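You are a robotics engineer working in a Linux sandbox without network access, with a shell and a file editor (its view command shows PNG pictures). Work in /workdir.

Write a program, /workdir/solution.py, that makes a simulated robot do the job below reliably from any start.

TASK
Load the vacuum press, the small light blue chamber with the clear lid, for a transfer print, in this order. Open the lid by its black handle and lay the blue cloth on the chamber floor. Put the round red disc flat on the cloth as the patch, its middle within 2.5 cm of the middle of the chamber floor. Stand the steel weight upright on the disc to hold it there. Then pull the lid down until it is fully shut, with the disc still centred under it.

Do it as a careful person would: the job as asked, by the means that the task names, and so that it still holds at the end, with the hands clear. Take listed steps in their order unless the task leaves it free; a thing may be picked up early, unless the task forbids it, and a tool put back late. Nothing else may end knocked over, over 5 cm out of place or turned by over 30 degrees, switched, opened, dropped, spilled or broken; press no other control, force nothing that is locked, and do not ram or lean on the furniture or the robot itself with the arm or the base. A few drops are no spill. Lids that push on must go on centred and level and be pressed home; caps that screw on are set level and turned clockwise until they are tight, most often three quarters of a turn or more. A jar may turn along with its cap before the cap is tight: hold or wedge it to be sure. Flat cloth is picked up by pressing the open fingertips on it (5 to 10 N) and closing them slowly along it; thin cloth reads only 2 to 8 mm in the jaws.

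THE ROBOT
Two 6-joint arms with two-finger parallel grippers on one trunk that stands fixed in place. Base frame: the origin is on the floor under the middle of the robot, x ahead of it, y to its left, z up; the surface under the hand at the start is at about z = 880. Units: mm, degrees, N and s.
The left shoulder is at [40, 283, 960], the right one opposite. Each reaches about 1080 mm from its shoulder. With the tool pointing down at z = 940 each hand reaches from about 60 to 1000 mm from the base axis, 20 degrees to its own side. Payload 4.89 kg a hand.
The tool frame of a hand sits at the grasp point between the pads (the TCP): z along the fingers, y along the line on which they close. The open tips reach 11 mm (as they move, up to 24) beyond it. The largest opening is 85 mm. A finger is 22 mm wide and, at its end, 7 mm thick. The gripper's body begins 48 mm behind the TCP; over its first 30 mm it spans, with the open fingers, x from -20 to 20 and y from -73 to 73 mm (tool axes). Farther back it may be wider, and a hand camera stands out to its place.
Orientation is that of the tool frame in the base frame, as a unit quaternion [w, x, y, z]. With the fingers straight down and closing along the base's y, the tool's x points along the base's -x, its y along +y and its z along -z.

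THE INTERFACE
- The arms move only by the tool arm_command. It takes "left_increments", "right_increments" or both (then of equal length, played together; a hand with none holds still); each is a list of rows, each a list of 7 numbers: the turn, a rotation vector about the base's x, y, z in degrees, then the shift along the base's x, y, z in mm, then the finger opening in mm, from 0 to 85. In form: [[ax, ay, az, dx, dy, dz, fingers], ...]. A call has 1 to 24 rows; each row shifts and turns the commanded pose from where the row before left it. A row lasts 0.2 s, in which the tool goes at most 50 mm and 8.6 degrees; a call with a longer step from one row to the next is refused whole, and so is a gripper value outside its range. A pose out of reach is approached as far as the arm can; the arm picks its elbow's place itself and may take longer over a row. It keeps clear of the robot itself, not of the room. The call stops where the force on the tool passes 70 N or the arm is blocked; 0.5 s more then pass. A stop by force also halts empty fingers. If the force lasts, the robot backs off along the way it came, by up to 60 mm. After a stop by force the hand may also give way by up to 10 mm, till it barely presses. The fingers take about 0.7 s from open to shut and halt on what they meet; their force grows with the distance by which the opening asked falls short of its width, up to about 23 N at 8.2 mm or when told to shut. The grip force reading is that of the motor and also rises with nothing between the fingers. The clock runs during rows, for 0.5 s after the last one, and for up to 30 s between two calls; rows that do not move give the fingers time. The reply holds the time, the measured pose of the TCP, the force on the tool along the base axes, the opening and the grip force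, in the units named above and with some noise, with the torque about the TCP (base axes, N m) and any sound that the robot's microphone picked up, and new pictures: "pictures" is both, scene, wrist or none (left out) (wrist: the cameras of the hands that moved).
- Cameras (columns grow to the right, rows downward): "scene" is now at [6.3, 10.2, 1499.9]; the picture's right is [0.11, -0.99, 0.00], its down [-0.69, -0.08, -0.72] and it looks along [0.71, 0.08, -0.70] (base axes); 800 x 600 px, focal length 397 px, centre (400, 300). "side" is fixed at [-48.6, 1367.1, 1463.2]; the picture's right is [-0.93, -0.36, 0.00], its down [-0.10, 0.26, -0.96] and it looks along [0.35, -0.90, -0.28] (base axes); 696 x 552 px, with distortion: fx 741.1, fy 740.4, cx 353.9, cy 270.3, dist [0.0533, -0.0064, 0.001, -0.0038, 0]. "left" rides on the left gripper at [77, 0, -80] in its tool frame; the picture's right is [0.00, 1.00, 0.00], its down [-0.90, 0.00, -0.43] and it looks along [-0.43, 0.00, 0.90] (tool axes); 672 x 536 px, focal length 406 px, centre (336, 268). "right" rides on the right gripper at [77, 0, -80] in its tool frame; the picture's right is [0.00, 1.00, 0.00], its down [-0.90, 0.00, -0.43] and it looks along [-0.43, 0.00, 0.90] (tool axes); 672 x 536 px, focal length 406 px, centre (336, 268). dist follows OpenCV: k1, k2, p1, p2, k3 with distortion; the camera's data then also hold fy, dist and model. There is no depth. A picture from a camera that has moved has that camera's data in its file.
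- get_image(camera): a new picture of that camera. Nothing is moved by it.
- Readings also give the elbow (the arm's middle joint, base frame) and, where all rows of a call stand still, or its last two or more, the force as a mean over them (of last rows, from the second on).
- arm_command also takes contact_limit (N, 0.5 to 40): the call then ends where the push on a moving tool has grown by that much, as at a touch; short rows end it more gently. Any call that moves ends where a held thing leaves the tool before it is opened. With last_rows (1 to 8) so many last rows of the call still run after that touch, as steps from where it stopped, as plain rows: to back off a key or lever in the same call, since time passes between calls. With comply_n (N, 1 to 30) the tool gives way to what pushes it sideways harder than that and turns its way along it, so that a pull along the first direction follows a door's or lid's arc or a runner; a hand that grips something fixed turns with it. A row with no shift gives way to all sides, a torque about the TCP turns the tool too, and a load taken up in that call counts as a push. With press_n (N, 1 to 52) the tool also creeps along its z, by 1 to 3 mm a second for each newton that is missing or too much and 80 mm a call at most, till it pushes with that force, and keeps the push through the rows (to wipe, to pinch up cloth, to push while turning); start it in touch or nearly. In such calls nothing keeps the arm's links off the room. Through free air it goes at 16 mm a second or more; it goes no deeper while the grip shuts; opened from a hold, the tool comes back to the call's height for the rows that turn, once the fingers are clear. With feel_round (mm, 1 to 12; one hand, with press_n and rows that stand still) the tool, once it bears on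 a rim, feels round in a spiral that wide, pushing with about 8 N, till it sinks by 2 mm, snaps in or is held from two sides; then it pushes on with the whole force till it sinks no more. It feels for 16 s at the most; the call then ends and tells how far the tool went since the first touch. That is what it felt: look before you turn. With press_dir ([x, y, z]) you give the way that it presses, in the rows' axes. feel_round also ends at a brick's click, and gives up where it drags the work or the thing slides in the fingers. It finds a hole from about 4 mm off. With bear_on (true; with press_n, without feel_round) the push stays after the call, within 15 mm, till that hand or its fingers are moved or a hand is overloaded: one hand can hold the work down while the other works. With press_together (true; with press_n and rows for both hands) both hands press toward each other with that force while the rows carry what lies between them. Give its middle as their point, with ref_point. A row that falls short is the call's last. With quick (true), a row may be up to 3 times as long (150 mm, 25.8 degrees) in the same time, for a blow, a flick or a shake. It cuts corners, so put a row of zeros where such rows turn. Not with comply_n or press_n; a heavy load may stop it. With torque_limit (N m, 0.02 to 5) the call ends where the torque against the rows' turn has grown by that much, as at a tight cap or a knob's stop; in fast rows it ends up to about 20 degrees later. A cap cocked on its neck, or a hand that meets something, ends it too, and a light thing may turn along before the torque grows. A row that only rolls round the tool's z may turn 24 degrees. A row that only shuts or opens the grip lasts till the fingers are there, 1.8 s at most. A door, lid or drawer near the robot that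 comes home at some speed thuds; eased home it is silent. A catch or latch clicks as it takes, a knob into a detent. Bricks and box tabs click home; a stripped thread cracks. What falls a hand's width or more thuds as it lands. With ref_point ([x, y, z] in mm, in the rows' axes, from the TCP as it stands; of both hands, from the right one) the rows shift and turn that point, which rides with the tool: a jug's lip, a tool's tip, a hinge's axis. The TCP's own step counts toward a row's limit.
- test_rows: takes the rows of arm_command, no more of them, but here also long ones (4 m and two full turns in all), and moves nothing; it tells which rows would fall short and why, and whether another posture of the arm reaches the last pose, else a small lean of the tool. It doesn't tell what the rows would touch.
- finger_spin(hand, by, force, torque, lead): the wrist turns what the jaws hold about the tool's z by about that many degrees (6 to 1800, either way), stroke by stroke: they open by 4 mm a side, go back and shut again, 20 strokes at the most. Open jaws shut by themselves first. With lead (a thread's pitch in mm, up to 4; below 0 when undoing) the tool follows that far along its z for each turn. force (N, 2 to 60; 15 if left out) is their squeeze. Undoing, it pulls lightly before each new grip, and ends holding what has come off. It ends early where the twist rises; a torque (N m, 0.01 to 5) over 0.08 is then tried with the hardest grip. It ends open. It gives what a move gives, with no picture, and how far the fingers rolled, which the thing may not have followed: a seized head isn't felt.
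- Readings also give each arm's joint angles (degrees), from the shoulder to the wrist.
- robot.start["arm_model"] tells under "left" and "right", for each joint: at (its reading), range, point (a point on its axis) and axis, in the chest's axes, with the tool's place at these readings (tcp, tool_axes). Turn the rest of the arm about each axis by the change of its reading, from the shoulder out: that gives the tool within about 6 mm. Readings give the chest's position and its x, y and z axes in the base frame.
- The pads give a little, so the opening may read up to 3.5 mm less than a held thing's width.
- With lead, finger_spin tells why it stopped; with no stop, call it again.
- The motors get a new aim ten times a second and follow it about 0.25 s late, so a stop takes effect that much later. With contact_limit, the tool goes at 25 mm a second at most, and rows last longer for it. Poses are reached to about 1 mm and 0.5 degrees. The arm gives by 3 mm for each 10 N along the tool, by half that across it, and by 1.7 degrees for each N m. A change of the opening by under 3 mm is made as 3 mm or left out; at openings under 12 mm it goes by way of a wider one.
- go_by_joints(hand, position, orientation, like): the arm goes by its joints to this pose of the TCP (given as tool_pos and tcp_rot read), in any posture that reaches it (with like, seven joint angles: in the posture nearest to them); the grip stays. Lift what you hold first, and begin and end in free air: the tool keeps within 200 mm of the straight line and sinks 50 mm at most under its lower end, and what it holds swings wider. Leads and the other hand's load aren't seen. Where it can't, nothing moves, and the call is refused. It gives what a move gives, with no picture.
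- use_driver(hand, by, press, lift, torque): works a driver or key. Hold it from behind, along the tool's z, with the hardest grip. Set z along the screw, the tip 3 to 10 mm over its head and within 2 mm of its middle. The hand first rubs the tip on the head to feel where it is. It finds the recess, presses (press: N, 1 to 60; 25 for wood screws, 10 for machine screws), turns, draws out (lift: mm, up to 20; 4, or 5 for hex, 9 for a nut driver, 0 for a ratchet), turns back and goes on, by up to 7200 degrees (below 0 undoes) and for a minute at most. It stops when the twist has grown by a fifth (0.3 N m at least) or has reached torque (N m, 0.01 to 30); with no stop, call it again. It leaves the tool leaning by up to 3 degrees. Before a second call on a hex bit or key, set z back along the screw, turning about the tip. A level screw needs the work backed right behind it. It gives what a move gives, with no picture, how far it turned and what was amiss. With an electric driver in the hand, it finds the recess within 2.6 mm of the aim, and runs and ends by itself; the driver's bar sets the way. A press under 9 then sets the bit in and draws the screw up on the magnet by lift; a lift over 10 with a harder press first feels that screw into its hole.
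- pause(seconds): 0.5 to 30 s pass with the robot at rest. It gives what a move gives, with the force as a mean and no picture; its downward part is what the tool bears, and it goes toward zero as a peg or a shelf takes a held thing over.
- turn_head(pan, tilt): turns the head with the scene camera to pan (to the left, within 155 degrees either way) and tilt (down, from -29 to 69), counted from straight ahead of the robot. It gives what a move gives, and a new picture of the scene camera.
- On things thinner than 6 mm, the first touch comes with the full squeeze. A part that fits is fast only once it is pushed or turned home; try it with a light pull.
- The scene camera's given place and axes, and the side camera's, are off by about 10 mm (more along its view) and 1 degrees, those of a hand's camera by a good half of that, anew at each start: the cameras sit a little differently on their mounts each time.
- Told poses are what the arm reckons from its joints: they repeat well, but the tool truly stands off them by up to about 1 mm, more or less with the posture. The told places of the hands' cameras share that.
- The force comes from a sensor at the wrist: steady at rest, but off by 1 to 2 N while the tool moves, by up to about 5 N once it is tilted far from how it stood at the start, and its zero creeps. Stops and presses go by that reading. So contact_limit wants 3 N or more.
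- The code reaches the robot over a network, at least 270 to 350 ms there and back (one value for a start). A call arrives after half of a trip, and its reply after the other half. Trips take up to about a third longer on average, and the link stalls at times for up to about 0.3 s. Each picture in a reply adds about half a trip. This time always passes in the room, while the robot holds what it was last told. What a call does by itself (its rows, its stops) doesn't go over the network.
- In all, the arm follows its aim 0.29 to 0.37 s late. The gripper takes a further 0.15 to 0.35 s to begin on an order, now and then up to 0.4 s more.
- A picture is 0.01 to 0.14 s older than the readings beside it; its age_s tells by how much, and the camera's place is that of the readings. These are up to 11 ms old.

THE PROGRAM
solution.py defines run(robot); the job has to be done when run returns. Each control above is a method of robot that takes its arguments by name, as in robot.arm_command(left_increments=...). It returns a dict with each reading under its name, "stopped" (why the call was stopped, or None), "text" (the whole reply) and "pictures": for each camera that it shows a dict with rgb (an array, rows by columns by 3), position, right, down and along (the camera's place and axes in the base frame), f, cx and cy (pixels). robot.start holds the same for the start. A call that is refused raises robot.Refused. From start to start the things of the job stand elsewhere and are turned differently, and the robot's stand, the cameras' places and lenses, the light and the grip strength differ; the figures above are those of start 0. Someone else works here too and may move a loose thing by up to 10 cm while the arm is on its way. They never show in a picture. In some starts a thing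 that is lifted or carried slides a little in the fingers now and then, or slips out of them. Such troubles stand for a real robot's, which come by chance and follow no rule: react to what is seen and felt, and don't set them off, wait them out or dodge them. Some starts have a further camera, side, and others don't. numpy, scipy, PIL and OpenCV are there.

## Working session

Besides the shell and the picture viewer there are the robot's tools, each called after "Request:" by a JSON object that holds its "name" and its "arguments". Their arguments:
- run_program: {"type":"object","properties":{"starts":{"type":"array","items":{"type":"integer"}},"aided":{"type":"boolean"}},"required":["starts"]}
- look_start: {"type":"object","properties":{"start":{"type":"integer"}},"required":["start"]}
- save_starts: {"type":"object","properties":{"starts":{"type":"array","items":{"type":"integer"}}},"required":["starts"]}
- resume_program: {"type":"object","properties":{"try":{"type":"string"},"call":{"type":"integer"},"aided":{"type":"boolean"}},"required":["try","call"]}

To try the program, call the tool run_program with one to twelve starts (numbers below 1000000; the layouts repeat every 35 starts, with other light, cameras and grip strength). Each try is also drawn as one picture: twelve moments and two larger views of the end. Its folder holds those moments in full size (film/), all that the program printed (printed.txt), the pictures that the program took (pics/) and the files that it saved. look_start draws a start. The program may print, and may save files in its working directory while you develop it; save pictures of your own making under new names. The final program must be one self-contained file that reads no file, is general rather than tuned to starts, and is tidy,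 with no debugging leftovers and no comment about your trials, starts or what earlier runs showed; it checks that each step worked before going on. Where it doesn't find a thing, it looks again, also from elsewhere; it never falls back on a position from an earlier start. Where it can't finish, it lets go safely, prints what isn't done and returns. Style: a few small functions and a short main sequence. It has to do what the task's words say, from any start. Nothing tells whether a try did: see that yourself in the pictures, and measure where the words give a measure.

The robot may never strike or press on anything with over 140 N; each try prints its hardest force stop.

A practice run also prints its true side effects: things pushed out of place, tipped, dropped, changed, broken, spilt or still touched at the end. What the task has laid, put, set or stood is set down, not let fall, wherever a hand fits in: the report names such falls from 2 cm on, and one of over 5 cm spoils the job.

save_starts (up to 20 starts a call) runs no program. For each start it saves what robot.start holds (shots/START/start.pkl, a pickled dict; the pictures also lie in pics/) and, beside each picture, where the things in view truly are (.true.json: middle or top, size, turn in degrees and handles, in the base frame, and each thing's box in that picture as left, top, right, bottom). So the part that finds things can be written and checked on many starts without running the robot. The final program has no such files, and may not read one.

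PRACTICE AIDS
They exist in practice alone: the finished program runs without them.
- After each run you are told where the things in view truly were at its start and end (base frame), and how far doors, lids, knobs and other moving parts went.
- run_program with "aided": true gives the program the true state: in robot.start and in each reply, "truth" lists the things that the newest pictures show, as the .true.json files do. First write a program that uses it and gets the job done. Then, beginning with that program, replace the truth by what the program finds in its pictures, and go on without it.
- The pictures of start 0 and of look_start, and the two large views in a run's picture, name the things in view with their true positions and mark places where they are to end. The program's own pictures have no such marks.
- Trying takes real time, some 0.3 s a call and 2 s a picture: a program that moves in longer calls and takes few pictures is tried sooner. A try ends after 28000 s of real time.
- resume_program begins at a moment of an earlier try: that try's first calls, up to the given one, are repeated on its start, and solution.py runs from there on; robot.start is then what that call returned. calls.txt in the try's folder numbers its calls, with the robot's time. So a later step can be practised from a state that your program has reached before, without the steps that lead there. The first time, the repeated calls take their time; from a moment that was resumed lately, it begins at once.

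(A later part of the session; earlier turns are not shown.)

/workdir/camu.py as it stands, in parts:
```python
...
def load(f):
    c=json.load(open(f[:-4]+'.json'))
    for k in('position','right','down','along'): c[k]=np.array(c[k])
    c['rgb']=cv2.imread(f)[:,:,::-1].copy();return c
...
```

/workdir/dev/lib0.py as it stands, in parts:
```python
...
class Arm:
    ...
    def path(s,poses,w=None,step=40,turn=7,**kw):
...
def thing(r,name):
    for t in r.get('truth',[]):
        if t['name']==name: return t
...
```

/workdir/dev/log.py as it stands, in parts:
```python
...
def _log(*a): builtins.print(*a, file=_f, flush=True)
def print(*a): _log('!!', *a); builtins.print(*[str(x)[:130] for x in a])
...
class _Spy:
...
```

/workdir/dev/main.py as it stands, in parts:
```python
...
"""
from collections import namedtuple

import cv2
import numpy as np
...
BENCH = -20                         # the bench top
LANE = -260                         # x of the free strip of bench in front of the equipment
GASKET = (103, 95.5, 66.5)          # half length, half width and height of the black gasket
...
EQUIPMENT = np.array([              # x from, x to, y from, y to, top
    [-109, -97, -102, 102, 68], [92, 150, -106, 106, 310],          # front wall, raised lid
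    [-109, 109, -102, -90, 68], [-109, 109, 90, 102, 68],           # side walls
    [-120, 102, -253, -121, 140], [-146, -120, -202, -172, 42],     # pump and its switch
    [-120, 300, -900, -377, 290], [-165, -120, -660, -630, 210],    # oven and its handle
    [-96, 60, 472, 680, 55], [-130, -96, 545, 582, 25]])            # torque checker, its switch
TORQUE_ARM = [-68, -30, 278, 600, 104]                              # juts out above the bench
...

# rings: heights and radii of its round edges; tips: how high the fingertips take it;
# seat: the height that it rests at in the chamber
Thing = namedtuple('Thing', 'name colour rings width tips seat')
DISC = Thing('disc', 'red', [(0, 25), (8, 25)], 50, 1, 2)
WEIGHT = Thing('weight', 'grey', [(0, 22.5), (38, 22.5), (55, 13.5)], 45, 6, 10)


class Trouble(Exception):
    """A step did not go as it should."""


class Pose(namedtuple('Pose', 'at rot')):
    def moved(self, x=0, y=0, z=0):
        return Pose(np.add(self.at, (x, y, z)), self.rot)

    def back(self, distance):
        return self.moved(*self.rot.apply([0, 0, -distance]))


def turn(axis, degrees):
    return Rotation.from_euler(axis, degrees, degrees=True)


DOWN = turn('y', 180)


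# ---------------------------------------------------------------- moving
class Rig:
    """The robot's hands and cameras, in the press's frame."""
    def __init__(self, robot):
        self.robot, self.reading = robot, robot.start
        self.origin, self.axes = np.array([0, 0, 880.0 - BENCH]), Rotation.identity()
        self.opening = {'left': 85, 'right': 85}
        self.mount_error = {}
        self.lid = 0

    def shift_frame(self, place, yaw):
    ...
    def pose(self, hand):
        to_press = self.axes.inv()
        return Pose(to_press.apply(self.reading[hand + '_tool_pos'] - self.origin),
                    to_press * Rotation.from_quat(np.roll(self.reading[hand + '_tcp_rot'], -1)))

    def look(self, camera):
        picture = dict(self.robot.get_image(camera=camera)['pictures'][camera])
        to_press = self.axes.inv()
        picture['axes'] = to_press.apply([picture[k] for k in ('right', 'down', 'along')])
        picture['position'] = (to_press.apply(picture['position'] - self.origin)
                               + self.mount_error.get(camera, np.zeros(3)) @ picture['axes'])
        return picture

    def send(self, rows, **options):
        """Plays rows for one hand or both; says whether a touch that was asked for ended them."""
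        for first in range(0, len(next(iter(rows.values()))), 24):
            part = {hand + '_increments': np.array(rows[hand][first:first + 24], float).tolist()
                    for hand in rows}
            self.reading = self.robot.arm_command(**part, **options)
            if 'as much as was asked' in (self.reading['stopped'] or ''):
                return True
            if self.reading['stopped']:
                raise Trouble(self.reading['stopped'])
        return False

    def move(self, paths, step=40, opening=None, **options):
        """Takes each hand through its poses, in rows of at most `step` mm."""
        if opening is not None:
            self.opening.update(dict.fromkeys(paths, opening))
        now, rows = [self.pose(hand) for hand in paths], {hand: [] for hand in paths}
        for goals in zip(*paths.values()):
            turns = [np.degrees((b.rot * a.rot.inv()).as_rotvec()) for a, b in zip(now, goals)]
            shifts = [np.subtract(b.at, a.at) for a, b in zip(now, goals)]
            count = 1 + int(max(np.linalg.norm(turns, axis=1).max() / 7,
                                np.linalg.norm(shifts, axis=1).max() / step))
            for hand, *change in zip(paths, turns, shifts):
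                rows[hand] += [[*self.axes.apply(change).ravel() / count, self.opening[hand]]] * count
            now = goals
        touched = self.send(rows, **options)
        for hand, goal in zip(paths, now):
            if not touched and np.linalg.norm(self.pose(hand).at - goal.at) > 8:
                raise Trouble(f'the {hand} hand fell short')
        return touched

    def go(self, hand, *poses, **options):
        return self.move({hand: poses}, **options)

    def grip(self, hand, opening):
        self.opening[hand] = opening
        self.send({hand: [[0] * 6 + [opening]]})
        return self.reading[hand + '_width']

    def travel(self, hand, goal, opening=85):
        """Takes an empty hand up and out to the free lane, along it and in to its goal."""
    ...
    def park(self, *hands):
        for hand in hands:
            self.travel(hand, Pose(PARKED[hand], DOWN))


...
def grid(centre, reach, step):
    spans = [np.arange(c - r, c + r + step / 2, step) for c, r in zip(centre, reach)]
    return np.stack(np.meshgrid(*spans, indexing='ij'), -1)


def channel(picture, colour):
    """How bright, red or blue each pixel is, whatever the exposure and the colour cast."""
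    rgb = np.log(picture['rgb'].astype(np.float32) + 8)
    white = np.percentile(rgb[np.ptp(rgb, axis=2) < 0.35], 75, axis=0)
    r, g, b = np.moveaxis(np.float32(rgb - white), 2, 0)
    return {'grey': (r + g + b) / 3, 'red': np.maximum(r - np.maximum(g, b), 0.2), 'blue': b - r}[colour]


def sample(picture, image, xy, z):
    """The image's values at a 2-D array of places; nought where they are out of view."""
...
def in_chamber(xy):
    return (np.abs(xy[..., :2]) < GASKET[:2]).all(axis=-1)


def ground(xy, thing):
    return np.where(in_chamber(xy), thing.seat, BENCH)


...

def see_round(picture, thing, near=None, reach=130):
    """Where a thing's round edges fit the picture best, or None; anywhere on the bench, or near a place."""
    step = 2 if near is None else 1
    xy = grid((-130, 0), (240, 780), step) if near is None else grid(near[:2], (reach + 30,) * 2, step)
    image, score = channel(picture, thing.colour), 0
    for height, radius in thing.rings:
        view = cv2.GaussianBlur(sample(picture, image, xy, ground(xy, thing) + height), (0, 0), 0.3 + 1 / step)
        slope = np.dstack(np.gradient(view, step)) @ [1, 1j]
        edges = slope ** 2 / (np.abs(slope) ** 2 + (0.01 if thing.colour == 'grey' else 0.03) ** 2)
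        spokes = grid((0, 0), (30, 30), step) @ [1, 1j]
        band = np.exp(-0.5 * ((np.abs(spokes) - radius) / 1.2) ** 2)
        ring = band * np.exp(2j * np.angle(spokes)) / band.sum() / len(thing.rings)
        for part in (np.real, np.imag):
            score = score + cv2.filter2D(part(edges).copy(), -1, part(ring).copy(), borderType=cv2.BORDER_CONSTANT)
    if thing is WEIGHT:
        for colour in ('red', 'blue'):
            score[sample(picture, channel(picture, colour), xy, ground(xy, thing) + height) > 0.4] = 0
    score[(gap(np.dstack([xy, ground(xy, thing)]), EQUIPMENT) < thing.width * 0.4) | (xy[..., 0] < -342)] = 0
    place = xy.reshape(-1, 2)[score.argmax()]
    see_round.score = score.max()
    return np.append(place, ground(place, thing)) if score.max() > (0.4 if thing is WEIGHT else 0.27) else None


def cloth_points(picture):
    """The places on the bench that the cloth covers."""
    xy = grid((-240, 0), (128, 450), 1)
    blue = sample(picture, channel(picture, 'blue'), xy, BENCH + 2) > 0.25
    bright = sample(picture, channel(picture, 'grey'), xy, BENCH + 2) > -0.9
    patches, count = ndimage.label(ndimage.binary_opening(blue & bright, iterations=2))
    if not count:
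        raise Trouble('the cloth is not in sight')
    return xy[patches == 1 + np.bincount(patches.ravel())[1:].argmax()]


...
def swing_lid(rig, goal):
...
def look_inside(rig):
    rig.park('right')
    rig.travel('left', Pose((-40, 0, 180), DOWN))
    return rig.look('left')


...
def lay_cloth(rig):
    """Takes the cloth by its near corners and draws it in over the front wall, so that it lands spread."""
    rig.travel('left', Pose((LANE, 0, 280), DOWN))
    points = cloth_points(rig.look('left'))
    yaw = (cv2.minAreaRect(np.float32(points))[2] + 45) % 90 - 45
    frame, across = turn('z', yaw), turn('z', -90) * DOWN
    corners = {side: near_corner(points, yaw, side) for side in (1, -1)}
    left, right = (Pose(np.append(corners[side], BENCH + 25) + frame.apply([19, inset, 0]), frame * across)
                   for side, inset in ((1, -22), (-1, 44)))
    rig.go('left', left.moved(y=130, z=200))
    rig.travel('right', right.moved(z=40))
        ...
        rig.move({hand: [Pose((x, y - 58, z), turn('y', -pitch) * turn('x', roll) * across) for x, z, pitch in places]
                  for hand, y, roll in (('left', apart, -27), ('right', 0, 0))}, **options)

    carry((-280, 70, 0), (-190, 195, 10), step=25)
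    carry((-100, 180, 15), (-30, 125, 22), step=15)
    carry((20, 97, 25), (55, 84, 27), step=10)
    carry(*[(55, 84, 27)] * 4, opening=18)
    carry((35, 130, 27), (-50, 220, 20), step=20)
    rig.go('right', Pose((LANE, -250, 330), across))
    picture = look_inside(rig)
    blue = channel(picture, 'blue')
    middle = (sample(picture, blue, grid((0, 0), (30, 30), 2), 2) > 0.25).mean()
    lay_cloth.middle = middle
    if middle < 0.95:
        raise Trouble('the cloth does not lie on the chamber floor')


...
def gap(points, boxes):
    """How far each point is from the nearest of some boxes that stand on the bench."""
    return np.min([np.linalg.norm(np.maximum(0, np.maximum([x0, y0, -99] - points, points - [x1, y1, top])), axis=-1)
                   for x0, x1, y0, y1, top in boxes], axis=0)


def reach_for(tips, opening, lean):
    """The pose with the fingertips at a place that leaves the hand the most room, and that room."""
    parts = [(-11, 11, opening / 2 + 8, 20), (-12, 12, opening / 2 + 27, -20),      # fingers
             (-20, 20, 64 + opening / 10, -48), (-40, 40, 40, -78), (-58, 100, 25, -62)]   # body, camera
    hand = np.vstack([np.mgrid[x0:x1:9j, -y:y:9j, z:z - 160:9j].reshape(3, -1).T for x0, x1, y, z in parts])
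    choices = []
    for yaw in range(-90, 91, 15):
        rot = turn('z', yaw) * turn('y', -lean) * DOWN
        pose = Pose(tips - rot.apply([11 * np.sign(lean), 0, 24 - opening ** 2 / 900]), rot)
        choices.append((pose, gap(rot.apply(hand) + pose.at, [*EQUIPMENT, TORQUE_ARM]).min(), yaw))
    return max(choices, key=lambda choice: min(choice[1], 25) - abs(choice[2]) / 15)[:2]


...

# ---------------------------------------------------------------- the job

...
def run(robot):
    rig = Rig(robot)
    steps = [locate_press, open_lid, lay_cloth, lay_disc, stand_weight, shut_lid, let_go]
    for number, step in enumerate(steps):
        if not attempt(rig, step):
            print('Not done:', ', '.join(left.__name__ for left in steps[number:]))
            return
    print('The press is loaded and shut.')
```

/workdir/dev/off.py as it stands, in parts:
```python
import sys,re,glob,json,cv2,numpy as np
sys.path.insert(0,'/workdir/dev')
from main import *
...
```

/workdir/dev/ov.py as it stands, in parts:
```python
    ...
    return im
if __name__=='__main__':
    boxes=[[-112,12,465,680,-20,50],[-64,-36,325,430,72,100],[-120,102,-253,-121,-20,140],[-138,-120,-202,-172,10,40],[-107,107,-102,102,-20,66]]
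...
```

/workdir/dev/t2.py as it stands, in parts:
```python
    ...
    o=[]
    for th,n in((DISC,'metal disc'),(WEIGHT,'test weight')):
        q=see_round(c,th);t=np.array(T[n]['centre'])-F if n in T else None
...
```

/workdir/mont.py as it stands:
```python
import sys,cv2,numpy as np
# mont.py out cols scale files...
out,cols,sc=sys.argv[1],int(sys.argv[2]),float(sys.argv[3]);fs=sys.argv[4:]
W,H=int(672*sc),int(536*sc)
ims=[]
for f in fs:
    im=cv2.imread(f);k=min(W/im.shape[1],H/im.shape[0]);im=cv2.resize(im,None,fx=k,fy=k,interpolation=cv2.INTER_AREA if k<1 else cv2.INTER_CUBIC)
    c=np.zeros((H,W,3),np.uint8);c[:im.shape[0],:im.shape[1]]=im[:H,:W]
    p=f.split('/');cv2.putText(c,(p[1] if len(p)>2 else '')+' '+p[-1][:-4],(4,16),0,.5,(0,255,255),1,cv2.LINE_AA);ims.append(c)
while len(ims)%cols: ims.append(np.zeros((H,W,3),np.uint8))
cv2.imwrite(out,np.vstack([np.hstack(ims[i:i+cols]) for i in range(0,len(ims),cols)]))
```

```bash
cd /workdir && cat > dev/ds.py <<'E'
import sys,glob,pickle,cv2,numpy as np
sys.path.insert(0,'/workdir/dev')
from main import *
np.set_printoptions(precision=1,suppress=True,linewidth=200)
def ld(f):
    p=pickle.load(open(f,'rb'));p['rgb']=cv2.imdecode(p['png'],1)[...,::-1].copy()
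    p['T']={t['name']:t for t in p['truth'] or []};p['name']=f.split('/')[-2]+' '+f[-7:-4];return p
def L(run,n): return ld(f'/workdir/runs/{run}/look_{n:03d}.pkl')
def px(p,P):
    r=(np.array(P,float)-p['position'])@p['axes'].T;return np.array([p['cx'],p['cy']])+p['f']*r[...,:2]/r[...,2:]
def crop(p,P,mm=70,S=300):
    c=px(p,P);k=p['f']*mm/((np.array(P)-p['position'])@p['axes'][2]);M=np.array([[S/2/k,0,S/2-c[0]*S/2/k],[0,S/2/k,S/2-c[1]*S/2/k]])
    im=cv2.warpAffine(p['rgb'][...,::-1],M,(S,S),flags=cv2.INTER_CUBIC);cv2.putText(im,p['name'],(3,12),0,.4,(0,255,255),1,cv2.LINE_AA);return im
def sheet(ims,cols,out='/workdir/v/a.png'):
    ims=list(ims)
    while len(ims)%cols: ims.append(0*ims[0])
    cv2.imwrite(out,np.vstack([np.hstack(ims[i:i+cols]) for i in range(0,len(ims),cols)]))
def W(p): return np.array(p['T']['test weight']['centre'])-p['origin']
if __name__=='__main__':
    l=[('018_start5',n) for n in(85,88,97)]+[('018_start2',n) for n in(72,75,84,94,109)]+[('018_start3',111),('018_start28',131),('018_start11',81)]
    ims=[]
    for r,n in l:
        try:p=L(r,n);ims.append(crop(p,W(p),55))
        except Exception as e:print(r,n,e)
    for r in('018_start3','018_start2','018_start4','018_start13'):
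        fs=[p for p in map(ld,sorted(glob.glob(f'/workdir/runs/{r}/look_*.pkl'))) if 'test weight' in p['T'] and W(p)[2]>30 and abs(p['position'][1])<20]
        ims+=[crop(p,W(p),55) for p in fs[:2]]
    sheet(ims,5)
E
python dev/ds.py
```

```text
(no output)
```

View /workdir/v/a.png

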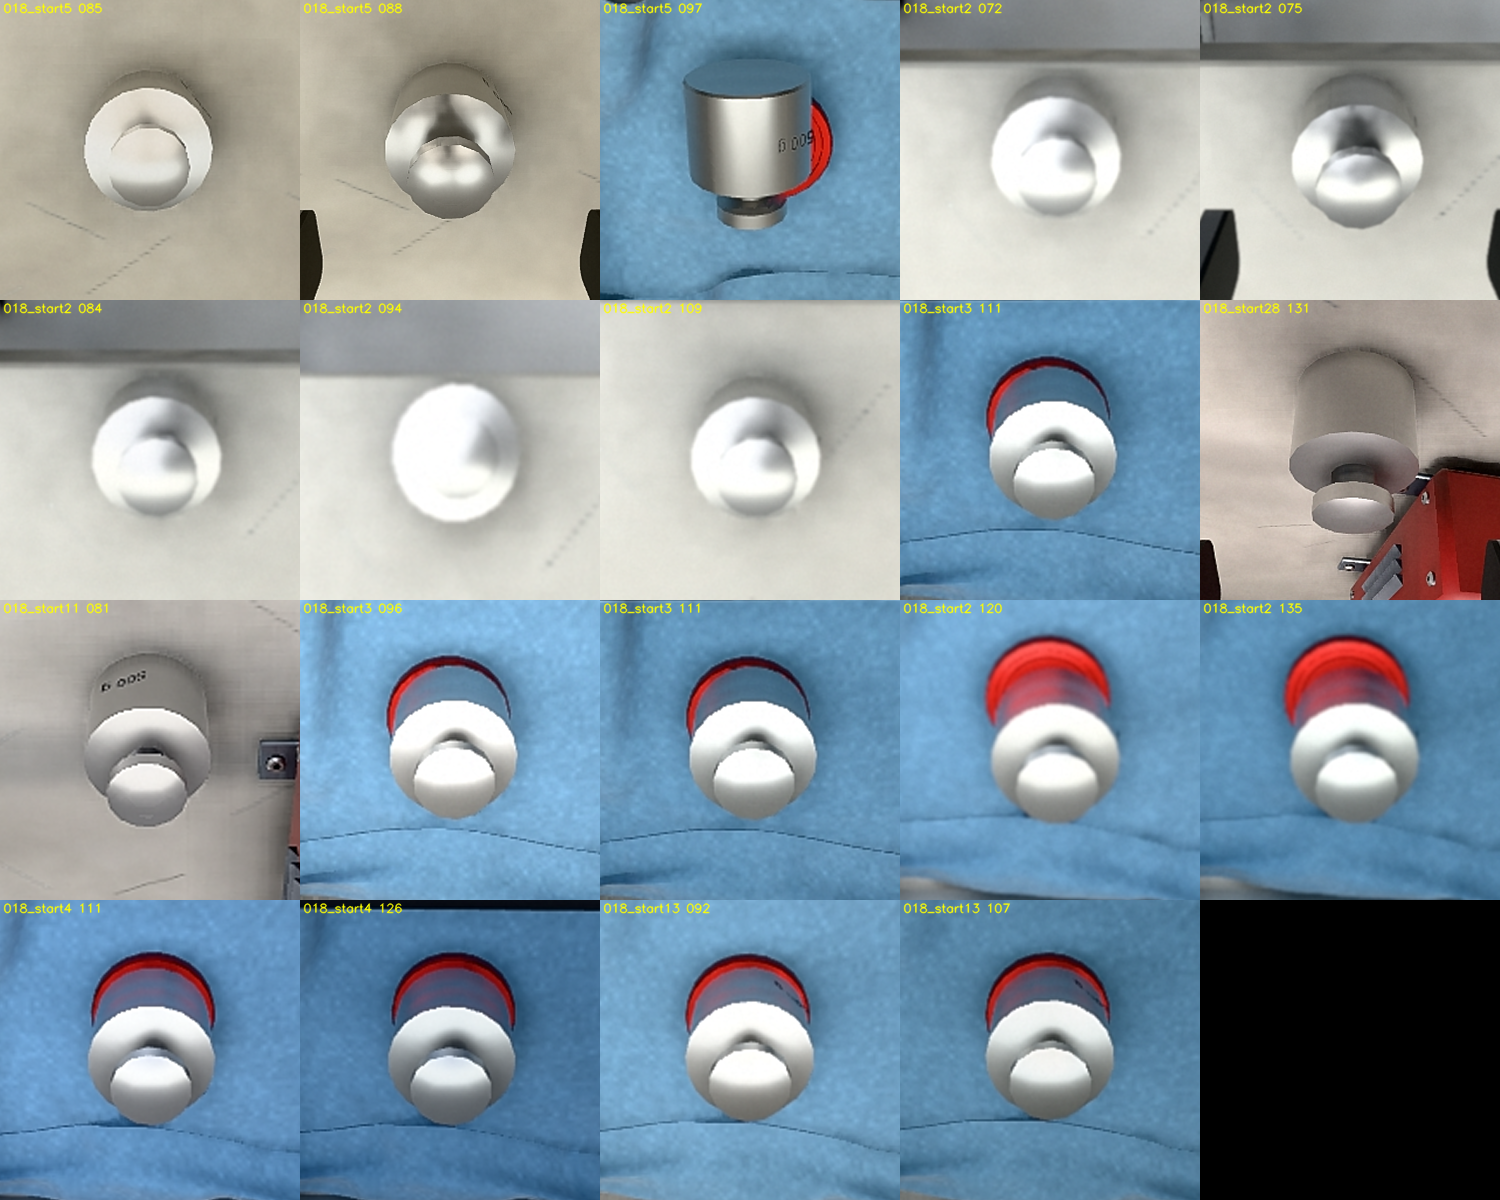

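```bash
cd /workdir && awk '$0 ~ /22[0-9]\.|23[0-9]\.|24[0-4]\./' runs/018_start5/calls.txt | cut -c1-140 | head -24; head -3 runs/018_start5/calls.txt | cut -c1-200; grep -A0 "'right'" runs/018_start5/log.txt; ls runs/018_start5/film
```

```text
87 220.9 s arm_command
88 221.2 s get_image
89 225.3 s arm_command
90 227.8 s arm_command
91 233.6 s arm_command
92 235.0 s arm_command
93 236.5 s arm_command
94 238.1 s arm_command
95 239.8 s arm_command
96 244.0 s arm_command
97 244.3 s get_image
1 1.2 s turn_head
2 1.7 s get_image
3 5.4 s arm_command
     [568.5 157.  900. ] [ 0.   0.  -0.3] {'right': array([-2.1,  0.3,  6.8]), 'scene': array([13.2,  1.5,  5.5]), 'left': array([-0.6, -2.2, 18. ])}
00_0s.png
01_72s.png
02_179s.png
03_266s.png
04_352s.png
05_379s.png
06_444s.png
07_475s.png
08_493s.png
09_524s.png
10_538s.png
11_570s.png
```

```bash
cd /workdir && cat > dev/t_res.py <<'E'

def setup(robot, origin, me):
    robot = _Spy(robot); rig = Rig(robot); rig.origin = np.array(origin); rig.mount_error = {k: np.array(v) for k, v in me.items()}
    return rig
def run(robot):
    rig = setup(robot, [568.5, 157, 900], {'right': [-2.1, .3, 6.8], 'scene': [13.2, 1.5, 5.5], 'left': [-.6, -2.2, 18.]}); rig.opening['left'] = 0; rig.lid = 84
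    _log(rig.pose('left').at); rig.look('left'); rig.look('scene')
    for i in range(8):
        rig.go('left', rig.pose('left').moved(z=-3), step=2.5, contact_limit=8); rig.look('left')
E
cat dev/main.py dev/log.py dev/t_res.py > solution.py
```

```text
(no output)
```

Request:
{"name": "resume_program", "arguments": {"try": "018_start5", "call": 92, "aided": true}}

```text
start 5: the program ran to its end; ended at 251 s after 18 calls; force stops 0; side effects: weight tipped; weight is still touched; picture: runs/019_start5/film.png
truly, at the start (base frame, mm): vacuum chamber lid middle [566.0, 157.0, 975.0], turned to -0.0 degrees (shut 0.0, open 100.0); lens cloth middle [337.0, 162.0, 881.0], its own corners [[444.0, 65.0, 884.0], [436.0, 263.0, 881.0], [237.0, 255.0, 881.0], [246.0, 59.0, 882.0]], 100% lying open; vacuum chamber floor top [568.0, 157.0, 900.0], turned -90.0 degrees; metal disc middle [406.0, -220.0, 884.0], turned 69.0 degrees; test weight middle [362.0, 494.0, 908.0], turned -139.0 degrees; vent valve middle [568.0, -30.0, 1072.0], turned to 0.0 degrees (shut 0.0, open 90.0); curing oven door middle [461.0, -370.0, 1032.0], turned to 0.0 degrees (shut 0.0, open 115.0); vacuum pump switch middle [437.0, -30.0, 925.0], turned to 0.0 degrees (shut 0.0, open 90.0)
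truly, at the end (base frame, mm): vacuum chamber lid middle [662.0, 157.0, 1095.0], turned to 83.9 degrees (shut 0.0, open 100.0); lens cloth middle [596.0, 150.0, 906.0], its own corners [[493.0, 72.0, 901.0], [508.0, 247.0, 906.0], [634.0, 238.0, 903.0], [625.0, 73.0, 937.0]], 73% lying open; vacuum chamber floor top [568.0, 157.0, 900.0], turned -90.0 degrees; metal disc middle [563.0, 156.0, 904.0], turned 67.0 degrees; test weight middle [556.0, 156.0, 930.0], turned -91.0 degrees; vent valve middle [568.0, -30.0, 1072.0], turned to 0.0 degrees (shut 0.0, open 90.0); vacuum pump switch middle [437.0, -30.0, 925.0], turned to 0.0 degrees (shut 0.0, open 90.0); curing oven door middle [461.0, -370.0, 1032.0], turned to 0.0 degrees (shut 0.0, open 115.0); oven temperature dial middle [437.0, -570.0, 1050.0], turned to 0.0 degrees (shut 0.0, open 120.0); torque arm middle [518.0, 599.0, 986.0], turned to -0.0 degrees (shut 0.0, open 25.0)
truly, parts that move: vacuum chamber lid turns from 0 (shut) to 100 (open) degrees: -0 at the start, -0 to 83.9 on the way, 83.9 at the end; vent valve turns from 0 (shut) to 90 (open) degrees: 0 at the start, 0 to 0 on the way, 0 at the end; curing oven door turns from 0 (shut) to 115 (open) degrees: 0 at the start, 0 to 0 on the way, 0 at the end; vacuum pump switch turns from 0 (shut) to 90 (open) degrees: 0 at the start, 0 to 0 on the way, 0 at the end; torque arm turns from 0 (shut) to 25 (open) degrees: -0 at the start, -0 to -0 on the way, -0 at the end; oven temperature dial turns from 0 (shut) to 120 (open) degrees: 0 at the start, 0 to 0 on the way, 0 at the end; torque checker zero button slides from 0 (shut) to 4 (open) mm: -0 at the start, -0 to -0 on the way, -0 at the end; torque checker power switch turns from 0 (shut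) to 90 (open) degrees: -0 at the start, -0 to -0 on the way, -0 at the end
```

```bash
cd /workdir; d=$(ls -d runs/019*); cut -c1-200 $d/log.txt | sed -E 's/ C\[[^o]*o[0-9.]+//'; python mont.py v/a.png 3 0.7 $(ls $d/pics/*_left.png | tail -9 | sed -n '1p;4p;9p')
```

```text
[-2.2 -1.4 60. ]
  #1 img left lid 83.9 C[28.5 -7.   6. ] [[-74, -85, 1], [-60, 90, 6], [66, 81, 3], [56, -83, 38]] top49.0 o0.73 F[-0.5  0.   0. ] D[-2.5 -1.   5. ] t0 W[-12.5  -1.   38. ] t73
  #2 img scene 
  #3 t237 l n2 [-1.6 -1.5 58.5] F[-0.6 -0.7 -1.6] w44.5/20.9 J[ 14  14 102 116  90  14] conta=8  
  #4 img left D[-2.5 -1.   5. ] t2 W[-12.5  -1.   36. ] t73
  #5 t239 l n2 [-1.7 -1.4 57.7] F[-0.9 -0.5  3.9] w44.5/20.7 J[ 14  14 102 116  90  14] conta=8  
  #6 img left D[-2.5 -1.   5. ] t3 W[-12.5  -1.   36. ] t74
  #7 t241 l n2 [-1.7 -1.3 54.8] F[-0.6 -1.   4.6] w44.5/21.1 J[ 14  14 102 116  90  14] conta=8  
  #8 img left D[-3.5 -1.   9. ] t11 W[-12.5  -1.   34. ] t79
  #9 t243 l n2 [-1.5 -1.4 52.4] F[1.  0.2 7. ] w44.5/21.0 J[ 14  15 102 117  90  14] conta=8  
  #10 img left D[-3.5 -1.   6. ] t5 W[-12.5  -1.   32. ] t85
  #11 t245 l n2 [-1.  -1.1 51. ] F[ 1.   0.8 11.1] w44.5/20.6 J[ 14  15 102 117  90  14] conta=8  
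  #12 img left C[28.5 -7.   6. ] [[-74, -85, 1], [-60, 90, 6], [66, 81, 3], [56, -83, 37]] top49.0 o0.73 D[-3.5 -1.   5. ] t2 W[-11.5  -1.   31. ] t88
  #13 t247 l n2 [-1.7 -1.4 50. ] F[ 0.4  0.  -0.7] w44.5/21.1 J[ 14  15 102 117  90  14] conta=8 TOUCH 
  #14 img left C[27.5 -7.   6. ] [[-76, -85, 1], [-60, 90, 6], [66, 81, 3], [56, -84, 37]] top49.0 o0.73 D[-4.5 -1.   5. ] t1 W[-12.5  -1.   31. ] t89
  #15 t249 l n2 [-1.9 -1.4 49.4] F[ 0.  -0.3  2.5] w44.5/21.3 J[ 14  15 102 117  90  14] conta=8  
  #16 img left D[-5.5 -1.   4. ] t0 W[-12.5  -1.   30. ] t90
  #17 t251 l n2 [-1.7 -1.4 49.2] F[-0.5  0.4  9.6] w44.5/20.8 J[ 14  15 102 117  90  14] conta=8  
  #18 img left 
```

View /workdir/v/a.png

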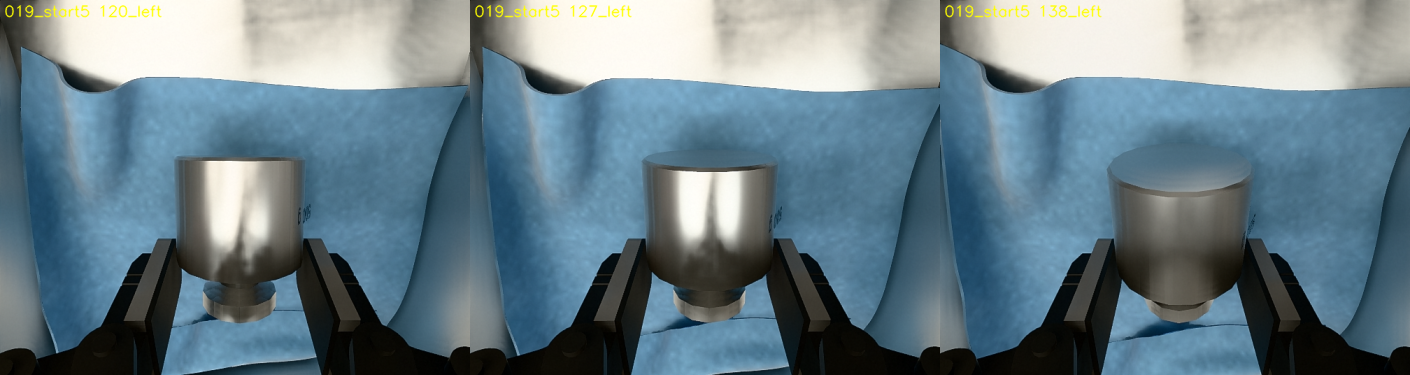

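```bash
cd /workdir/dev && cat > t3.py <<'E'
from ds import *
import os
def ringmaps(picture,rings,xy,step,z,eps=0.01,blur=None):
    image=channel(picture,'grey');out=[]
    for height,radius in rings:
        view=cv2.GaussianBlur(sample(picture,image,xy,z+height),(0,0),blur or 0.3+1/step)
        slope=np.dstack(np.gradient(view,step))@[1,1j];edges=slope**2/(np.abs(slope)**2+eps**2)
        spokes=grid((0,0),(30,30),step)@[1,1j];band=np.exp(-0.5*((np.abs(spokes)-radius)/1.2)**2);ring=band*np.exp(2j*np.angle(spokes))/band.sum()
        out.append(sum(cv2.filter2D(part(edges).copy(),-1,part(ring).copy(),borderType=cv2.BORDER_CONSTANT) for part in(np.real,np.imag)))
    return np.array(out)
data=[]
for f in sorted(glob.glob('/workdir/runs/018*/look_*.pkl')):
    if int(f[-7:-4])<50: continue
    p=ld(f)
    if 'test weight' not in p['T'] or p['T']['test weight']['tilt']>5 or p['cam']=='right': continue
    w=W(p);u=px(p,w)
    if not(60<u[0]<p['cx']*2-60 and 40<u[1]<p['cy']*2-40) or (p['cam']=='left' and (np.linalg.norm(w-p['position'])>380 or p['position'][1]-w[1]>180)): continue
    data.append((p,w))
if __name__=='__main__':
  print(len(data))
  rings=[(0,22.5),(38,22.5),(55,13.5),(56,13.5),(49,13.5),(37,22.5),(39,22.5)]
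  for eps in (.01,.006):
   rows=[]
   for p,w in data:
    step=2 if p['cam']=='scene' else 1
    xy=grid(w[:2],(160,160),step);M=ringmaps(p,rings,xy,step,ground(xy,WEIGHT),eps)
    ok=(gap(np.dstack([xy,ground(xy,WEIGHT)]),EQUIPMENT)>18)&(xy[...,0]>-342);near=np.linalg.norm(xy-w[:2],axis=2)<14;far=(np.linalg.norm(xy-w[:2],axis=2)>50)&ok
    r=[]
    for wt in([1,1,1,0,0,0,0],[.5,1.5,1,0,0,0,0],[0,2,1,0,0,0,0],[.5,1.5,0,1,0,0,0],[.5,1.5,0,.5,.5,0,0]):
        S=np.tensordot(wt,M,1)/3;i=np.where(near,S,-1).argmax();r.append([*(xy.reshape(-1,2)[i]-w[:2]),S.ravel()[i],S[far].max()])
    rows.append(r)
   rows=np.array(rows);kind=np.array([0 if p['cam']=='scene' else 1 if w[2]>30 else 2 if np.linalg.norm(w-p['position'])>210 else 3 for p,w in data])
   np.set_printoptions(precision=2)
   for k in range(4):
    R=rows[kind==k];print(eps,['scene','chamber','mid','close'][k],len(R))
    for j in range(R.shape[1]):print('   ',j,'err mean',R[:,j,:2].mean(0),'max',abs(R[:,j,:2]).max(0),'true min/med',R[:,j,2].min().round(2),np.median(R[:,j,2]).round(2),'false max',R[:,j,3].max().round(2))
E
python t3.py
```

```text
105
0.01 scene 43
    0 err mean [0.23 0.88] max [10. 10.] true min/med 0.48 0.58 false max 0.34
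    1 err mean [-0.09  0.79] max [10. 10.] true min/med 0.47 0.59 false max 0.44
    2 err mean [-0.14  0.65] max [10. 10.] true min/med 0.48 0.59 false max 0.54
    3 err mean [-0.23  0.51] max [10. 10.] true min/med 0.46 0.57 false max 0.43
    4 err mean [-0.28  0.6 ] max [10. 10.] true min/med 0.43 0.53 false max 0.45
0.01 chamber 22
    0 err mean [-4.68  0.73] max [8. 3.] true min/med 0.46 0.5 false max 0.35
    1 err mean [-3.55  0.59] max [9. 3.] true min/med 0.47 0.54 false max 0.37
    2 err mean [-2.05  0.68] max [9. 3.] true min/med 0.47 0.6 false max 0.39
    3 err mean [-4.36  0.5 ] max [10.  3.] true min/med 0.46 0.54 false max 0.37
    4 err mean [-3.09  0.59] max [5. 2.] true min/med 0.45 0.55 false max 0.37
0.01 mid 27
    0 err mean [-1.48  0.26] max [6. 3.] true min/med 0.37 0.51 false max 0.33
    1 err mean [-1.    0.33] max [4. 3.] true min/med 0.44 0.63 false max 0.39
    2 err mean [-1.04  0.37] max [5. 2.] true min/med 0.5 0.69 false max 0.46
    3 err mean [-1.3   0.26] max [5. 3.] true min/med 0.44 0.63 false max 0.39
    4 err mean [-1.63  0.3 ] max [5. 2.] true min/med 0.43 0.6 false max 0.39
0.01 close 13
    0 err mean [-0.62  0.54] max [6. 4.] true min/med 0.4 0.44 false max 0.26
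    1 err mean [0.08 0.54] max [4. 4.] true min/med 0.46 0.53 false max 0.27
    2 err mean [0.23 0.54] max [4. 4.] true min/med 0.48 0.61 false max 0.31
    3 err mean [-0.23  0.46] max [5. 4.] true min/med 0.49 0.54 false max 0.28
    4 err mean [-0.46  0.54] max [5. 4.] true min/med 0.43 0.51 false max 0.26
0.006 scene 43
    0 err mean [-0.05  0.88] max [10. 10.] true min/med 0.49 0.61 false max 0.35
    1 err mean [-0.09  0.74] max [10. 10.] true min/med 0.5 0.61 false max 0.45
    2 err mean [0.   0.65] max [10. 10.] true min/med 0.5 0.61 false max 0.55
    3 err mean [-0.23  0.51] max [10. 10.] true min/med 0.48 0.6 false max 0.44
    4 err mean [-0.28  0.6 ] max [10. 10.] true min/med 0.46 0.56 false max 0.46
0.006 chamber 22
    0 err mean [-4.86  0.73] max [8. 3.] true min/med 0.46 0.52 false max 0.37
    1 err mean [-3.59  0.64] max [9. 3.] true min/med 0.47 0.56 false max 0.39
    2 err mean [-2.    0.68] max [9. 3.] true min/med 0.48 0.62 false max 0.41
    3 err mean [-4.64  0.5 ] max [10.  3.] true min/med 0.47 0.56 false max 0.38
    4 err mean [-3.18  0.59] max [5. 2.] true min/med 0.46 0.57 false max 0.39
0.006 mid 27
    0 err mean [-1.44  0.41] max [6. 3.] true min/med 0.39 0.53 false max 0.35
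    1 err mean [-0.93  0.33] max [4. 3.] true min/med 0.46 0.64 false max 0.41
    2 err mean [-0.96  0.37] max [4. 2.] true min/med 0.53 0.71 false max 0.47
    3 err mean [-1.22  0.26] max [5. 3.] true min/med 0.46 0.65 false max 0.41
    4 err mean [-1.52  0.3 ] max [5. 2.] true min/med 0.45 0.62 false max 0.41
0.006 close 13
    0 err mean [-0.62  0.46] max [6. 5.] true min/med 0.41 0.45 false max 0.27
    1 err mean [0.08 0.54] max [4. 4.] true min/med 0.48 0.54 false max 0.3
    2 err mean [0.38 0.54] max [4. 4.] true min/med 0.5 0.63 false max 0.34
    3 err mean [-0.31  0.54] max [5. 4.] true min/med 0.51 0.55 false max 0.3
    4 err mean [-0.31  0.46] max [4. 4.] true min/med 0.45 0.52 false max 0.28
```

```bash
cd /workdir && cat > dev/ed.py <<'E'
class Ed:
    def __init__(s,f='/workdir/dev/main.py'): s.f=f;s.s=open(f).read()
    def sub(s,a,b,new):
        i=s.s.index(a);j=s.s.index(b,i) if b else len(s.s);s.s=s.s[:i]+new+s.s[j:]
    def rep(s,a,b):
        assert s.s.count(a)==1,(a,s.s.count(a));s.s=s.s.replace(a,b)
    def save(s):
        open(s.f,'w').write(s.s);compile(s.s,'m','exec');open('/workdir/solution.py','w').write(s.s+open('/workdir/dev/log.py').read())
E
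cd dev && python - <<'E'
from ed import Ed
e=Ed()
e.rep("LANE = -260 ","LANE = -220 ")
e.sub("# rings: heights","class Trouble","""# rings: heights and radii of its round edges; tips: how high the fingertips take it;
# seat: the height that it rests at in the chamber; over: the height that it crosses the wall at
Thing = namedtuple('Thing', 'name colour rings width tips seat over')
DISC = Thing('disc', 'red', [(0, 25), (8, 25)], 50, 1, 1, 88)
WEIGHT = Thing('weight', 'grey', [(0, 22.5), (38, 22.5), (55, 13.5)], 45, 6, 9, 106)
KNOB = WEIGHT._replace(width=27, tips=41)


""")
e.sub("    def send(","    def go(","""    def send(self, rows, **options):
        \"\"\"Plays rows for one hand or both; says whether a touch that was asked for ended them.\"\"\"
        increments = {hand + '_increments': np.array(rows[hand], float).tolist() for hand in rows}
        self.reading = self.robot.arm_command(**increments, **options)
        stopped = self.reading['stopped']
        if stopped and 'as much as was asked' not in stopped:
            raise Trouble(stopped)
        return bool(stopped)

    def move(self, paths, step=40, opening=None, **options):
        \"\"\"Takes each hand through its poses, in rows of at most `step` mm, or till it touches.\"\"\"
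        if opening is not None:
            self.opening.update(dict.fromkeys(paths, opening))
        now, rows, ends = [self.pose(hand) for hand in paths], [], []
        for goals in zip(*paths.values()):
            turns = [np.degrees((b.rot * a.rot.inv()).as_rotvec()) for a, b in zip(now, goals)]
            shifts = np.array([np.subtract(b.at, a.at) for a, b in zip(now, goals)])
            count = 1 + int(max(np.linalg.norm(turns, axis=1).max() / 7, np.linalg.norm(shifts, axis=1).max() / step))
            row = np.c_[self.axes.apply(turns) / count, self.axes.apply(shifts) / count,
                        [self.opening[hand] for hand in paths]]
            rows += [row] * count
            ends += [[pose.at for pose in now] + shifts * (n + 1) / count for n in range(count)]
            now = goals
        for call in np.array_split(range(len(rows)), (len(rows) + 23) // 24):
            if self.send(dict(zip(paths, np.swapaxes(rows, 0, 1)[:, call])), **options):
                return True
            for hand, end in zip(paths, ends[call[-1]]):
                if np.linalg.norm(self.pose(hand).at - end) > 8:
                    raise Trouble(f'the {hand} hand fell short')
        return False

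""")
e.sub("def see_round(","def cloth_points","""def see_round(picture, thing, near=None, reach=130):
    \"\"\"Where a thing's round edges fit the picture best, or None; anywhere on the bench, or near a place.\"\"\"
    if near is None:
        step, rings, xy = 2, thing.rings, grid((-130, 0), (240, 780), 2)
    else:       # from above, only the topmost edges show
        step, rings, xy = 1, thing.rings[-2:], grid(near[:2], (reach + 30,) * 2, 1)
    image, floor, score = channel(picture, thing.colour), ground(xy, thing), 0
    for height, radius in rings:
        view = cv2.GaussianBlur(sample(picture, image, xy, floor + height), (0, 0), 0.3 + 1 / step)
        slope = np.dstack(np.gradient(view, step)) @ [1, 1j]
        edges = slope ** 2 / (np.abs(slope) ** 2 + (0.008 if thing.colour == 'grey' else 0.03) ** 2)
        spokes = grid((0, 0), (30, 30), step) @ [1, 1j]
        band = np.exp(-0.5 * ((np.abs(spokes) - radius) / 1.2) ** 2)
        ring = band * np.exp(2j * np.angle(spokes)) / band.sum() * radius / np.sum(rings, axis=0)[1]
        for part in (np.real, np.imag):
            score = score + cv2.filter2D(part(edges).copy(), -1, part(ring).copy(), borderType=cv2.BORDER_CONSTANT)
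    for colour in {'red', 'blue'} - {thing.colour}:
        score[sample(picture, channel(picture, colour), xy, floor + height) > 0.4] = 0
    score[(gap(np.dstack([xy, floor]), EQUIPMENT) < 18) | (xy[..., 0] < -345)] = 0
    best = np.unravel_index(score.argmax(), score.shape)
    see_round.score = score[best]
    return np.append(xy[best], floor[best]) if score[best] > 0.42 else None


""")
e.rep("rig.travel('left', Pose((LANE, 0, 280), DOWN))","rig.travel('left', Pose((-260, 0, 280), DOWN))")
e.rep("""    rig.go('right', Pose((LANE, -250, 330), across))
""","""    rig.go('right', Pose((LANE, -250, 330), across))
    rig.go('left', OVER_CHAMBER, opening=85)
""")
e.rep("rig.travel('left', Pose((-40, 0, 180), DOWN))\n    return","rig.travel('left', OVER_CHAMBER)\n    return")
e.rep("DOWN = turn('y', 180)\n","DOWN = turn('y', 180)\nOVER_CHAMBER = Pose((-40, 0, 180), DOWN)\n")
e.sub("def reach_for(","# ---------------------------------------------------------------- the job",'''def reach_for(tips, opening, leans=(0,)):
    """The plainest pose with the fingertips at a place that leaves the hand room, and that room."""
    parts = [(-11, 11, opening / 2 + 8, 20), (-12, 12, opening / 2 + 27, -20),      # fingers
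             (-20, 20, 64 + opening / 10, -48), (-40, 40, 40, -78), (-58, 100, 25, -62)]   # body, camera
    hand = np.vstack([np.mgrid[x0:x1:9j, -y:y:9j, z:z - 160:9j].reshape(3, -1).T for x0, x1, y, z in parts])
    choices = []
    for yaw, lean in product(range(-90, 91, 15), leans):
        rot = turn('z', yaw) * turn('y', -lean) * DOWN
        ahead = turn('z', yaw).apply([8, 0, 11]) * np.sin(np.radians(lean))
        pose = Pose(tips + ahead, rot).back(24 - opening ** 2 / 900)
        room = gap(rot.apply(hand) + pose.at, [*EQUIPMENT, TORQUE_ARM]).min()
        choices.append((min(room, 25) - abs(yaw) / 15 - lean / 5, pose, room))
    return max(choices, key=lambda choice: choice[0])[1:]


def cramped(thing, place, room):
    return not in_chamber(place) and reach_for(place + [0, 0, thing.tips], thing.width + 22)[1] < room


def survey(rig):
    """Pictures of the bench: from the head, then from the hands."""
    rig.park('right', 'left')
    for pan in (15, -25, 50):
        rig.robot.turn_head(pan=pan, tilt=48)
        yield rig.look('scene')
    yield look_inside(rig)
    for hand, y in (('left', 60), ('left', 300), ('right', -200), ('right', -480)):
        rig.park('left' if hand == 'right' else 'right')
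        rig.travel(hand, Pose((LANE, y, 300), DOWN))
        yield rig.look(hand)


def find(rig, thing):
    """The hand on the thing's side of the bench, brought above it, and the place that it sees it at."""
    for picture in survey(rig):
        place = see_round(picture, thing)
        if place is not None:
            hand, other = ('right', 'left') if place[1] < -110 else ('left', 'right')
            rig.park(other)
            above = Pose((min(place[0], -200), place[1], 160), DOWN)
            rig.travel(hand, OVER_CHAMBER if in_chamber(place) else above)
            place = see_round(rig.look(hand), thing, place)
            if place is not None:
                return hand, place
    raise Trouble(f'the {thing.name} is not in sight')


def close_in(rig, hand, thing, place, tips, opening, leans=(0,)):
    """Brings the hand just above a thing and aims anew from there."""
    pose, room = reach_for(place + [0, 0, tips], opening, leans)
    if room < 3:
        raise Trouble(f'there is no room for the hand at the {thing.name}')
    rig.travel(hand, pose.back(120 - tips))
    rig.go(hand, pose.back((thing.rings[-1][0] - tips + 15) / -pose.rot.apply([0, 0, 1])[2]), opening=thing.width + 22)
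    seen = see_round(rig.look(hand), thing, place, 40)
    if seen is None or np.linalg.norm(seen - place) > 10:
        rig.go(hand, pose.back(120 - tips))
        raise Trouble(f'the {thing.name} has been moved')
    return pose.moved(*(seen - place))


def take(rig, hand, thing, pose):
    blocked = rig.go(hand, pose, step=5, contact_limit=6)
    if blocked or abs(rig.grip(hand, 0) - thing.width + 1) > 4:
        rig.grip(hand, thing.width + 22)
        rig.go(hand, pose.back(120 - thing.tips))
        raise Trouble(f'the {thing.name} is not in the fingers')


def set_down(rig, hand, thing, pose):
    """Lowers the held thing till it rests, lets go and draws back."""
    if not rig.go(hand, pose.moved(z=-12), step=2.5, contact_limit=3):
        raise Trouble(f'the {thing.name} has not touched down')
    rest = rig.pose(hand)
    rig.grip(hand, thing.width + 14)
    rig.go(hand, rest.back(70), step=20)
    return rest.at[2] - pose.at[2]


def bring_out(rig, hand, thing, place):
    """Brings a thing out from among the equipment, with a leaning hand if need be:
    the disc is slid under the fingertips, the weight is carried by its knob."""
    out = next((x for x in range(-20, -250, -10) if not cramped(thing, place + [x, 0, 0], 30)), LANE - place[0])
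    if thing is DISC:
        pose = close_in(rig, hand, DISC, place, 8, 0, (0, 15, 30, 40))
        rig.grip(hand, 0)
        rig.go(hand, pose.moved(z=-5), step=2.5, contact_limit=3)
        rig.go(hand, rig.pose(hand).moved(x=out), step=10, press_n=6, press_dir=[0, 0, -1])
        rig.go(hand, rig.pose(hand).moved(z=40))
    else:
        pose = close_in(rig, hand, KNOB, place, KNOB.tips, KNOB.width + 22, (0, 15, 30, 45))
        take(rig, hand, KNOB, pose)
        rig.go(hand, pose.moved(z=10), pose.moved(x=out, z=10), step=15)
        set_down(rig, hand, KNOB, pose.moved(x=out))


def put(rig, thing, goal):
    """Fetches a thing, carries it low except over the chamber's wall and sets it down at a place."""
    hand, place = find(rig, thing)
    if cramped(thing, place, 20):
        bring_out(rig, hand, thing, place)
        hand, place = find(rig, thing)
    pose = close_in(rig, hand, thing, place, thing.tips, thing.width + 22)
    pose = pose.moved(z=(2 * thing.width + 22) * 22 / 900)      # the fingertips reach further as they close
    take(rig, hand, thing, pose)

    def holding(x, y, z):
        return Pose((x, y, z + pose.at[2] - place[2]), DOWN)

    lifted, target = pose.moved(z=35), holding(*goal[:2], ground(np.array(goal), thing))
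    ramp = [holding(LANE, 0, BENCH + 35), holding(-165, 0, thing.over)]
    if in_chamber(place) and in_chamber(target.at):
        way = []
    elif in_chamber(place):
        way = [pose.moved(z=thing.over - place[2]), *reversed(ramp)]
    else:
        way = [lifted.moved(x=min(0, LANE - lifted.at[0])), *ramp, holding(*goal[:2], thing.over)]
    rig.go(hand, lifted, *way, target.moved(z=35), step=35)
    return set_down(rig, hand, thing, target)


def off_by(place, goal=(0, 0)):
    return np.inf if place is None else np.hypot(place[0] - goal[0], place[1] - goal[1])


def lay_disc(rig):
    put(rig, DISC, (0, 0))
    rig.disc = see_round(look_inside(rig), DISC, (0, 0))
    if off_by(rig.disc) > 10:
        raise Trouble('the disc is not in the middle')


def check_stack(rig):
    """The weight stands where the disc was seen, and the disc does not show anywhere else."""
    picture = look_inside(rig)
    disc, weight = see_round(picture, DISC, (0, 0)), see_round(picture, WEIGHT, (0, 0))
    rig.disc = rig.disc if disc is None else disc
    if off_by(rig.disc) > 16 or off_by(weight, rig.disc) > 8:
        raise Trouble('the weight does not stand on the disc in the middle')


def stand_weight(rig):
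    if off_by(rig.disc) > 16:
        weight = see_round(look_inside(rig), WEIGHT, (0, 0))
        if weight is not None and in_chamber(weight):
            put(rig, WEIGHT, (LANE - 20, 150))
        lay_disc(rig)
    put(rig, WEIGHT, rig.disc)
    check_stack(rig)


def shut_lid(rig):
    swing_lid(rig, 0)


''')
e.rep("from collections import namedtuple\n","from collections import namedtuple\nfrom itertools import product\n")
e.rep("        self.lid = 0\n","        self.lid, self.disc = 0, None\n")
e.rep("shut_lid, let_go]","shut_lid, check_stack, let_go]")
e.save()
E
cat > t4.py <<'E'
from ds import *
for th,pl in ((KNOB,(-98,414)),(KNOB,(-133,427)),(KNOB,(-70,400)),(KNOB,(-50,350)),(KNOB,(-103,162)),(KNOB,(-20,140)),(KNOB,(-140,0)),(DISC,(-105,-293)),(DISC,(-152,-392)),(DISC,(-171,-150)),(DISC,(-173,-198)),(DISC,(-135,0)),(DISC,(-147,-250))):
    P=np.array([*pl,-20.]);th0=DISC if th is DISC else WEIGHT
    pose,room=reach_for(P+[0,0,8 if th is DISC else 41],0 if th is DISC else 49,(0,15,30,40) if th is DISC else (0,15,30,45))
    out=next((x for x in range(-20,-250,-10) if not cramped(th0,P+[x,0,0],30)),None)
    print(th.name,pl,'upright',round(reach_for(P+[0,0,th0.tips],th0.width+22)[1]),pose.at,(pose.rot*DOWN.inv()).as_euler('ZYX',degrees=True),round(room),pl[0]+out)
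for pl in ((-70,0),(-60,20),(0,60),(-65,60),(60,0),(40,0)):
    print(pl,[ (round(r[1]),(r[0].rot*DOWN.inv()).as_euler('ZYX',degrees=True)[0].round()) for r in (reach_for(np.array([*pl,t.seat+t.tips]),t.width+22) for t in (DISC,WEIGHT))])
import t3
res={}
for p,w in t3.data:
    q=see_round(p,WEIGHT,None if p['cam']=='scene' else w);k=p['cam']+('C' if w[2]>30 else '')
    res.setdefault(k,[]).append([*(q-w)[:2],see_round.score] if q is not None else [99,99,see_round.score])
np.set_printoptions(precision=2)
for k,v in res.items(): print(k,len(v),np.min(v,0),np.mean(v,0),np.max(v,0))
E
python t4.py
```

```text
weight (-98, 414) upright 0 [-104.7  414.    45. ] [  0. -30.   0.] 17 -158
weight (-133, 427) upright 7 [-136.5  427.    44.5] [  0. -15.   0.] 28 -173
weight (-70, 400) upright 0 [-70.  400.   42.3] [0. 0. 0.] 0 -160
weight (-50, 350) upright 0 [-50.  350.   42.3] [0. 0. 0.] 0 -160
weight (-103, 162) upright 5 [-103.   162.    42.3] [-45.   0.   0.] 27 -173
weight (-20, 140) upright 0 [-20.  140.   42.3] [-90.   0.   0.] 26 -200
weight (-140, 0) upright 0 [-140.     0.    42.3] [0. 0. 0.] 19 -200
disc (-105, -293) upright 0 [-114.9 -295.7   13.5] [ 15. -40.   0.] 13 -205
disc (-152, -392) upright 0 [-160.  -392.    14.3] [  0. -30.   0.] 20 -212
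disc (-171, -150) upright 0 [-178.7 -152.1   14.3] [ 15. -30.   0.] 21 -231
disc (-173, -198) upright 0 [-177.1 -198.    14. ] [  0. -15.   0.] 15 -233
disc (-135, 0) upright 0 [-139.1    0.    14. ] [  0. -15.   0.] 14 -205
disc (-147, -250) upright 0 [-155.  -250.    14.3] [  0. -30.   0.] 15 -217
(-70, 0) [(7, np.float64(0.0)), (15, np.float64(0.0))]
(-60, 20) [(0, np.float64(0.0)), (10, np.float64(0.0))]
(0, 60) [(10, np.float64(90.0)), (17, np.float64(90.0))]
(-65, 60) [(0, np.float64(0.0)), (0, np.float64(0.0))]
(60, 0) [(0, np.float64(0.0)), (0, np.float64(0.0))]
(40, 0) [(0, np.float64(0.0)), (0, np.float64(0.0))]
scene 43 [-11.5   -9.08   0.48] [0.07 1.12 0.57] [6.52 9.06 0.66]
left 40 [-4.   -4.    0.48] [-0.55  0.4   0.65] [3.   2.   0.77]
leftC 22 [-6.   -1.    0.48] [-2.05  0.64  0.6 ] [1.   2.   0.66]
```

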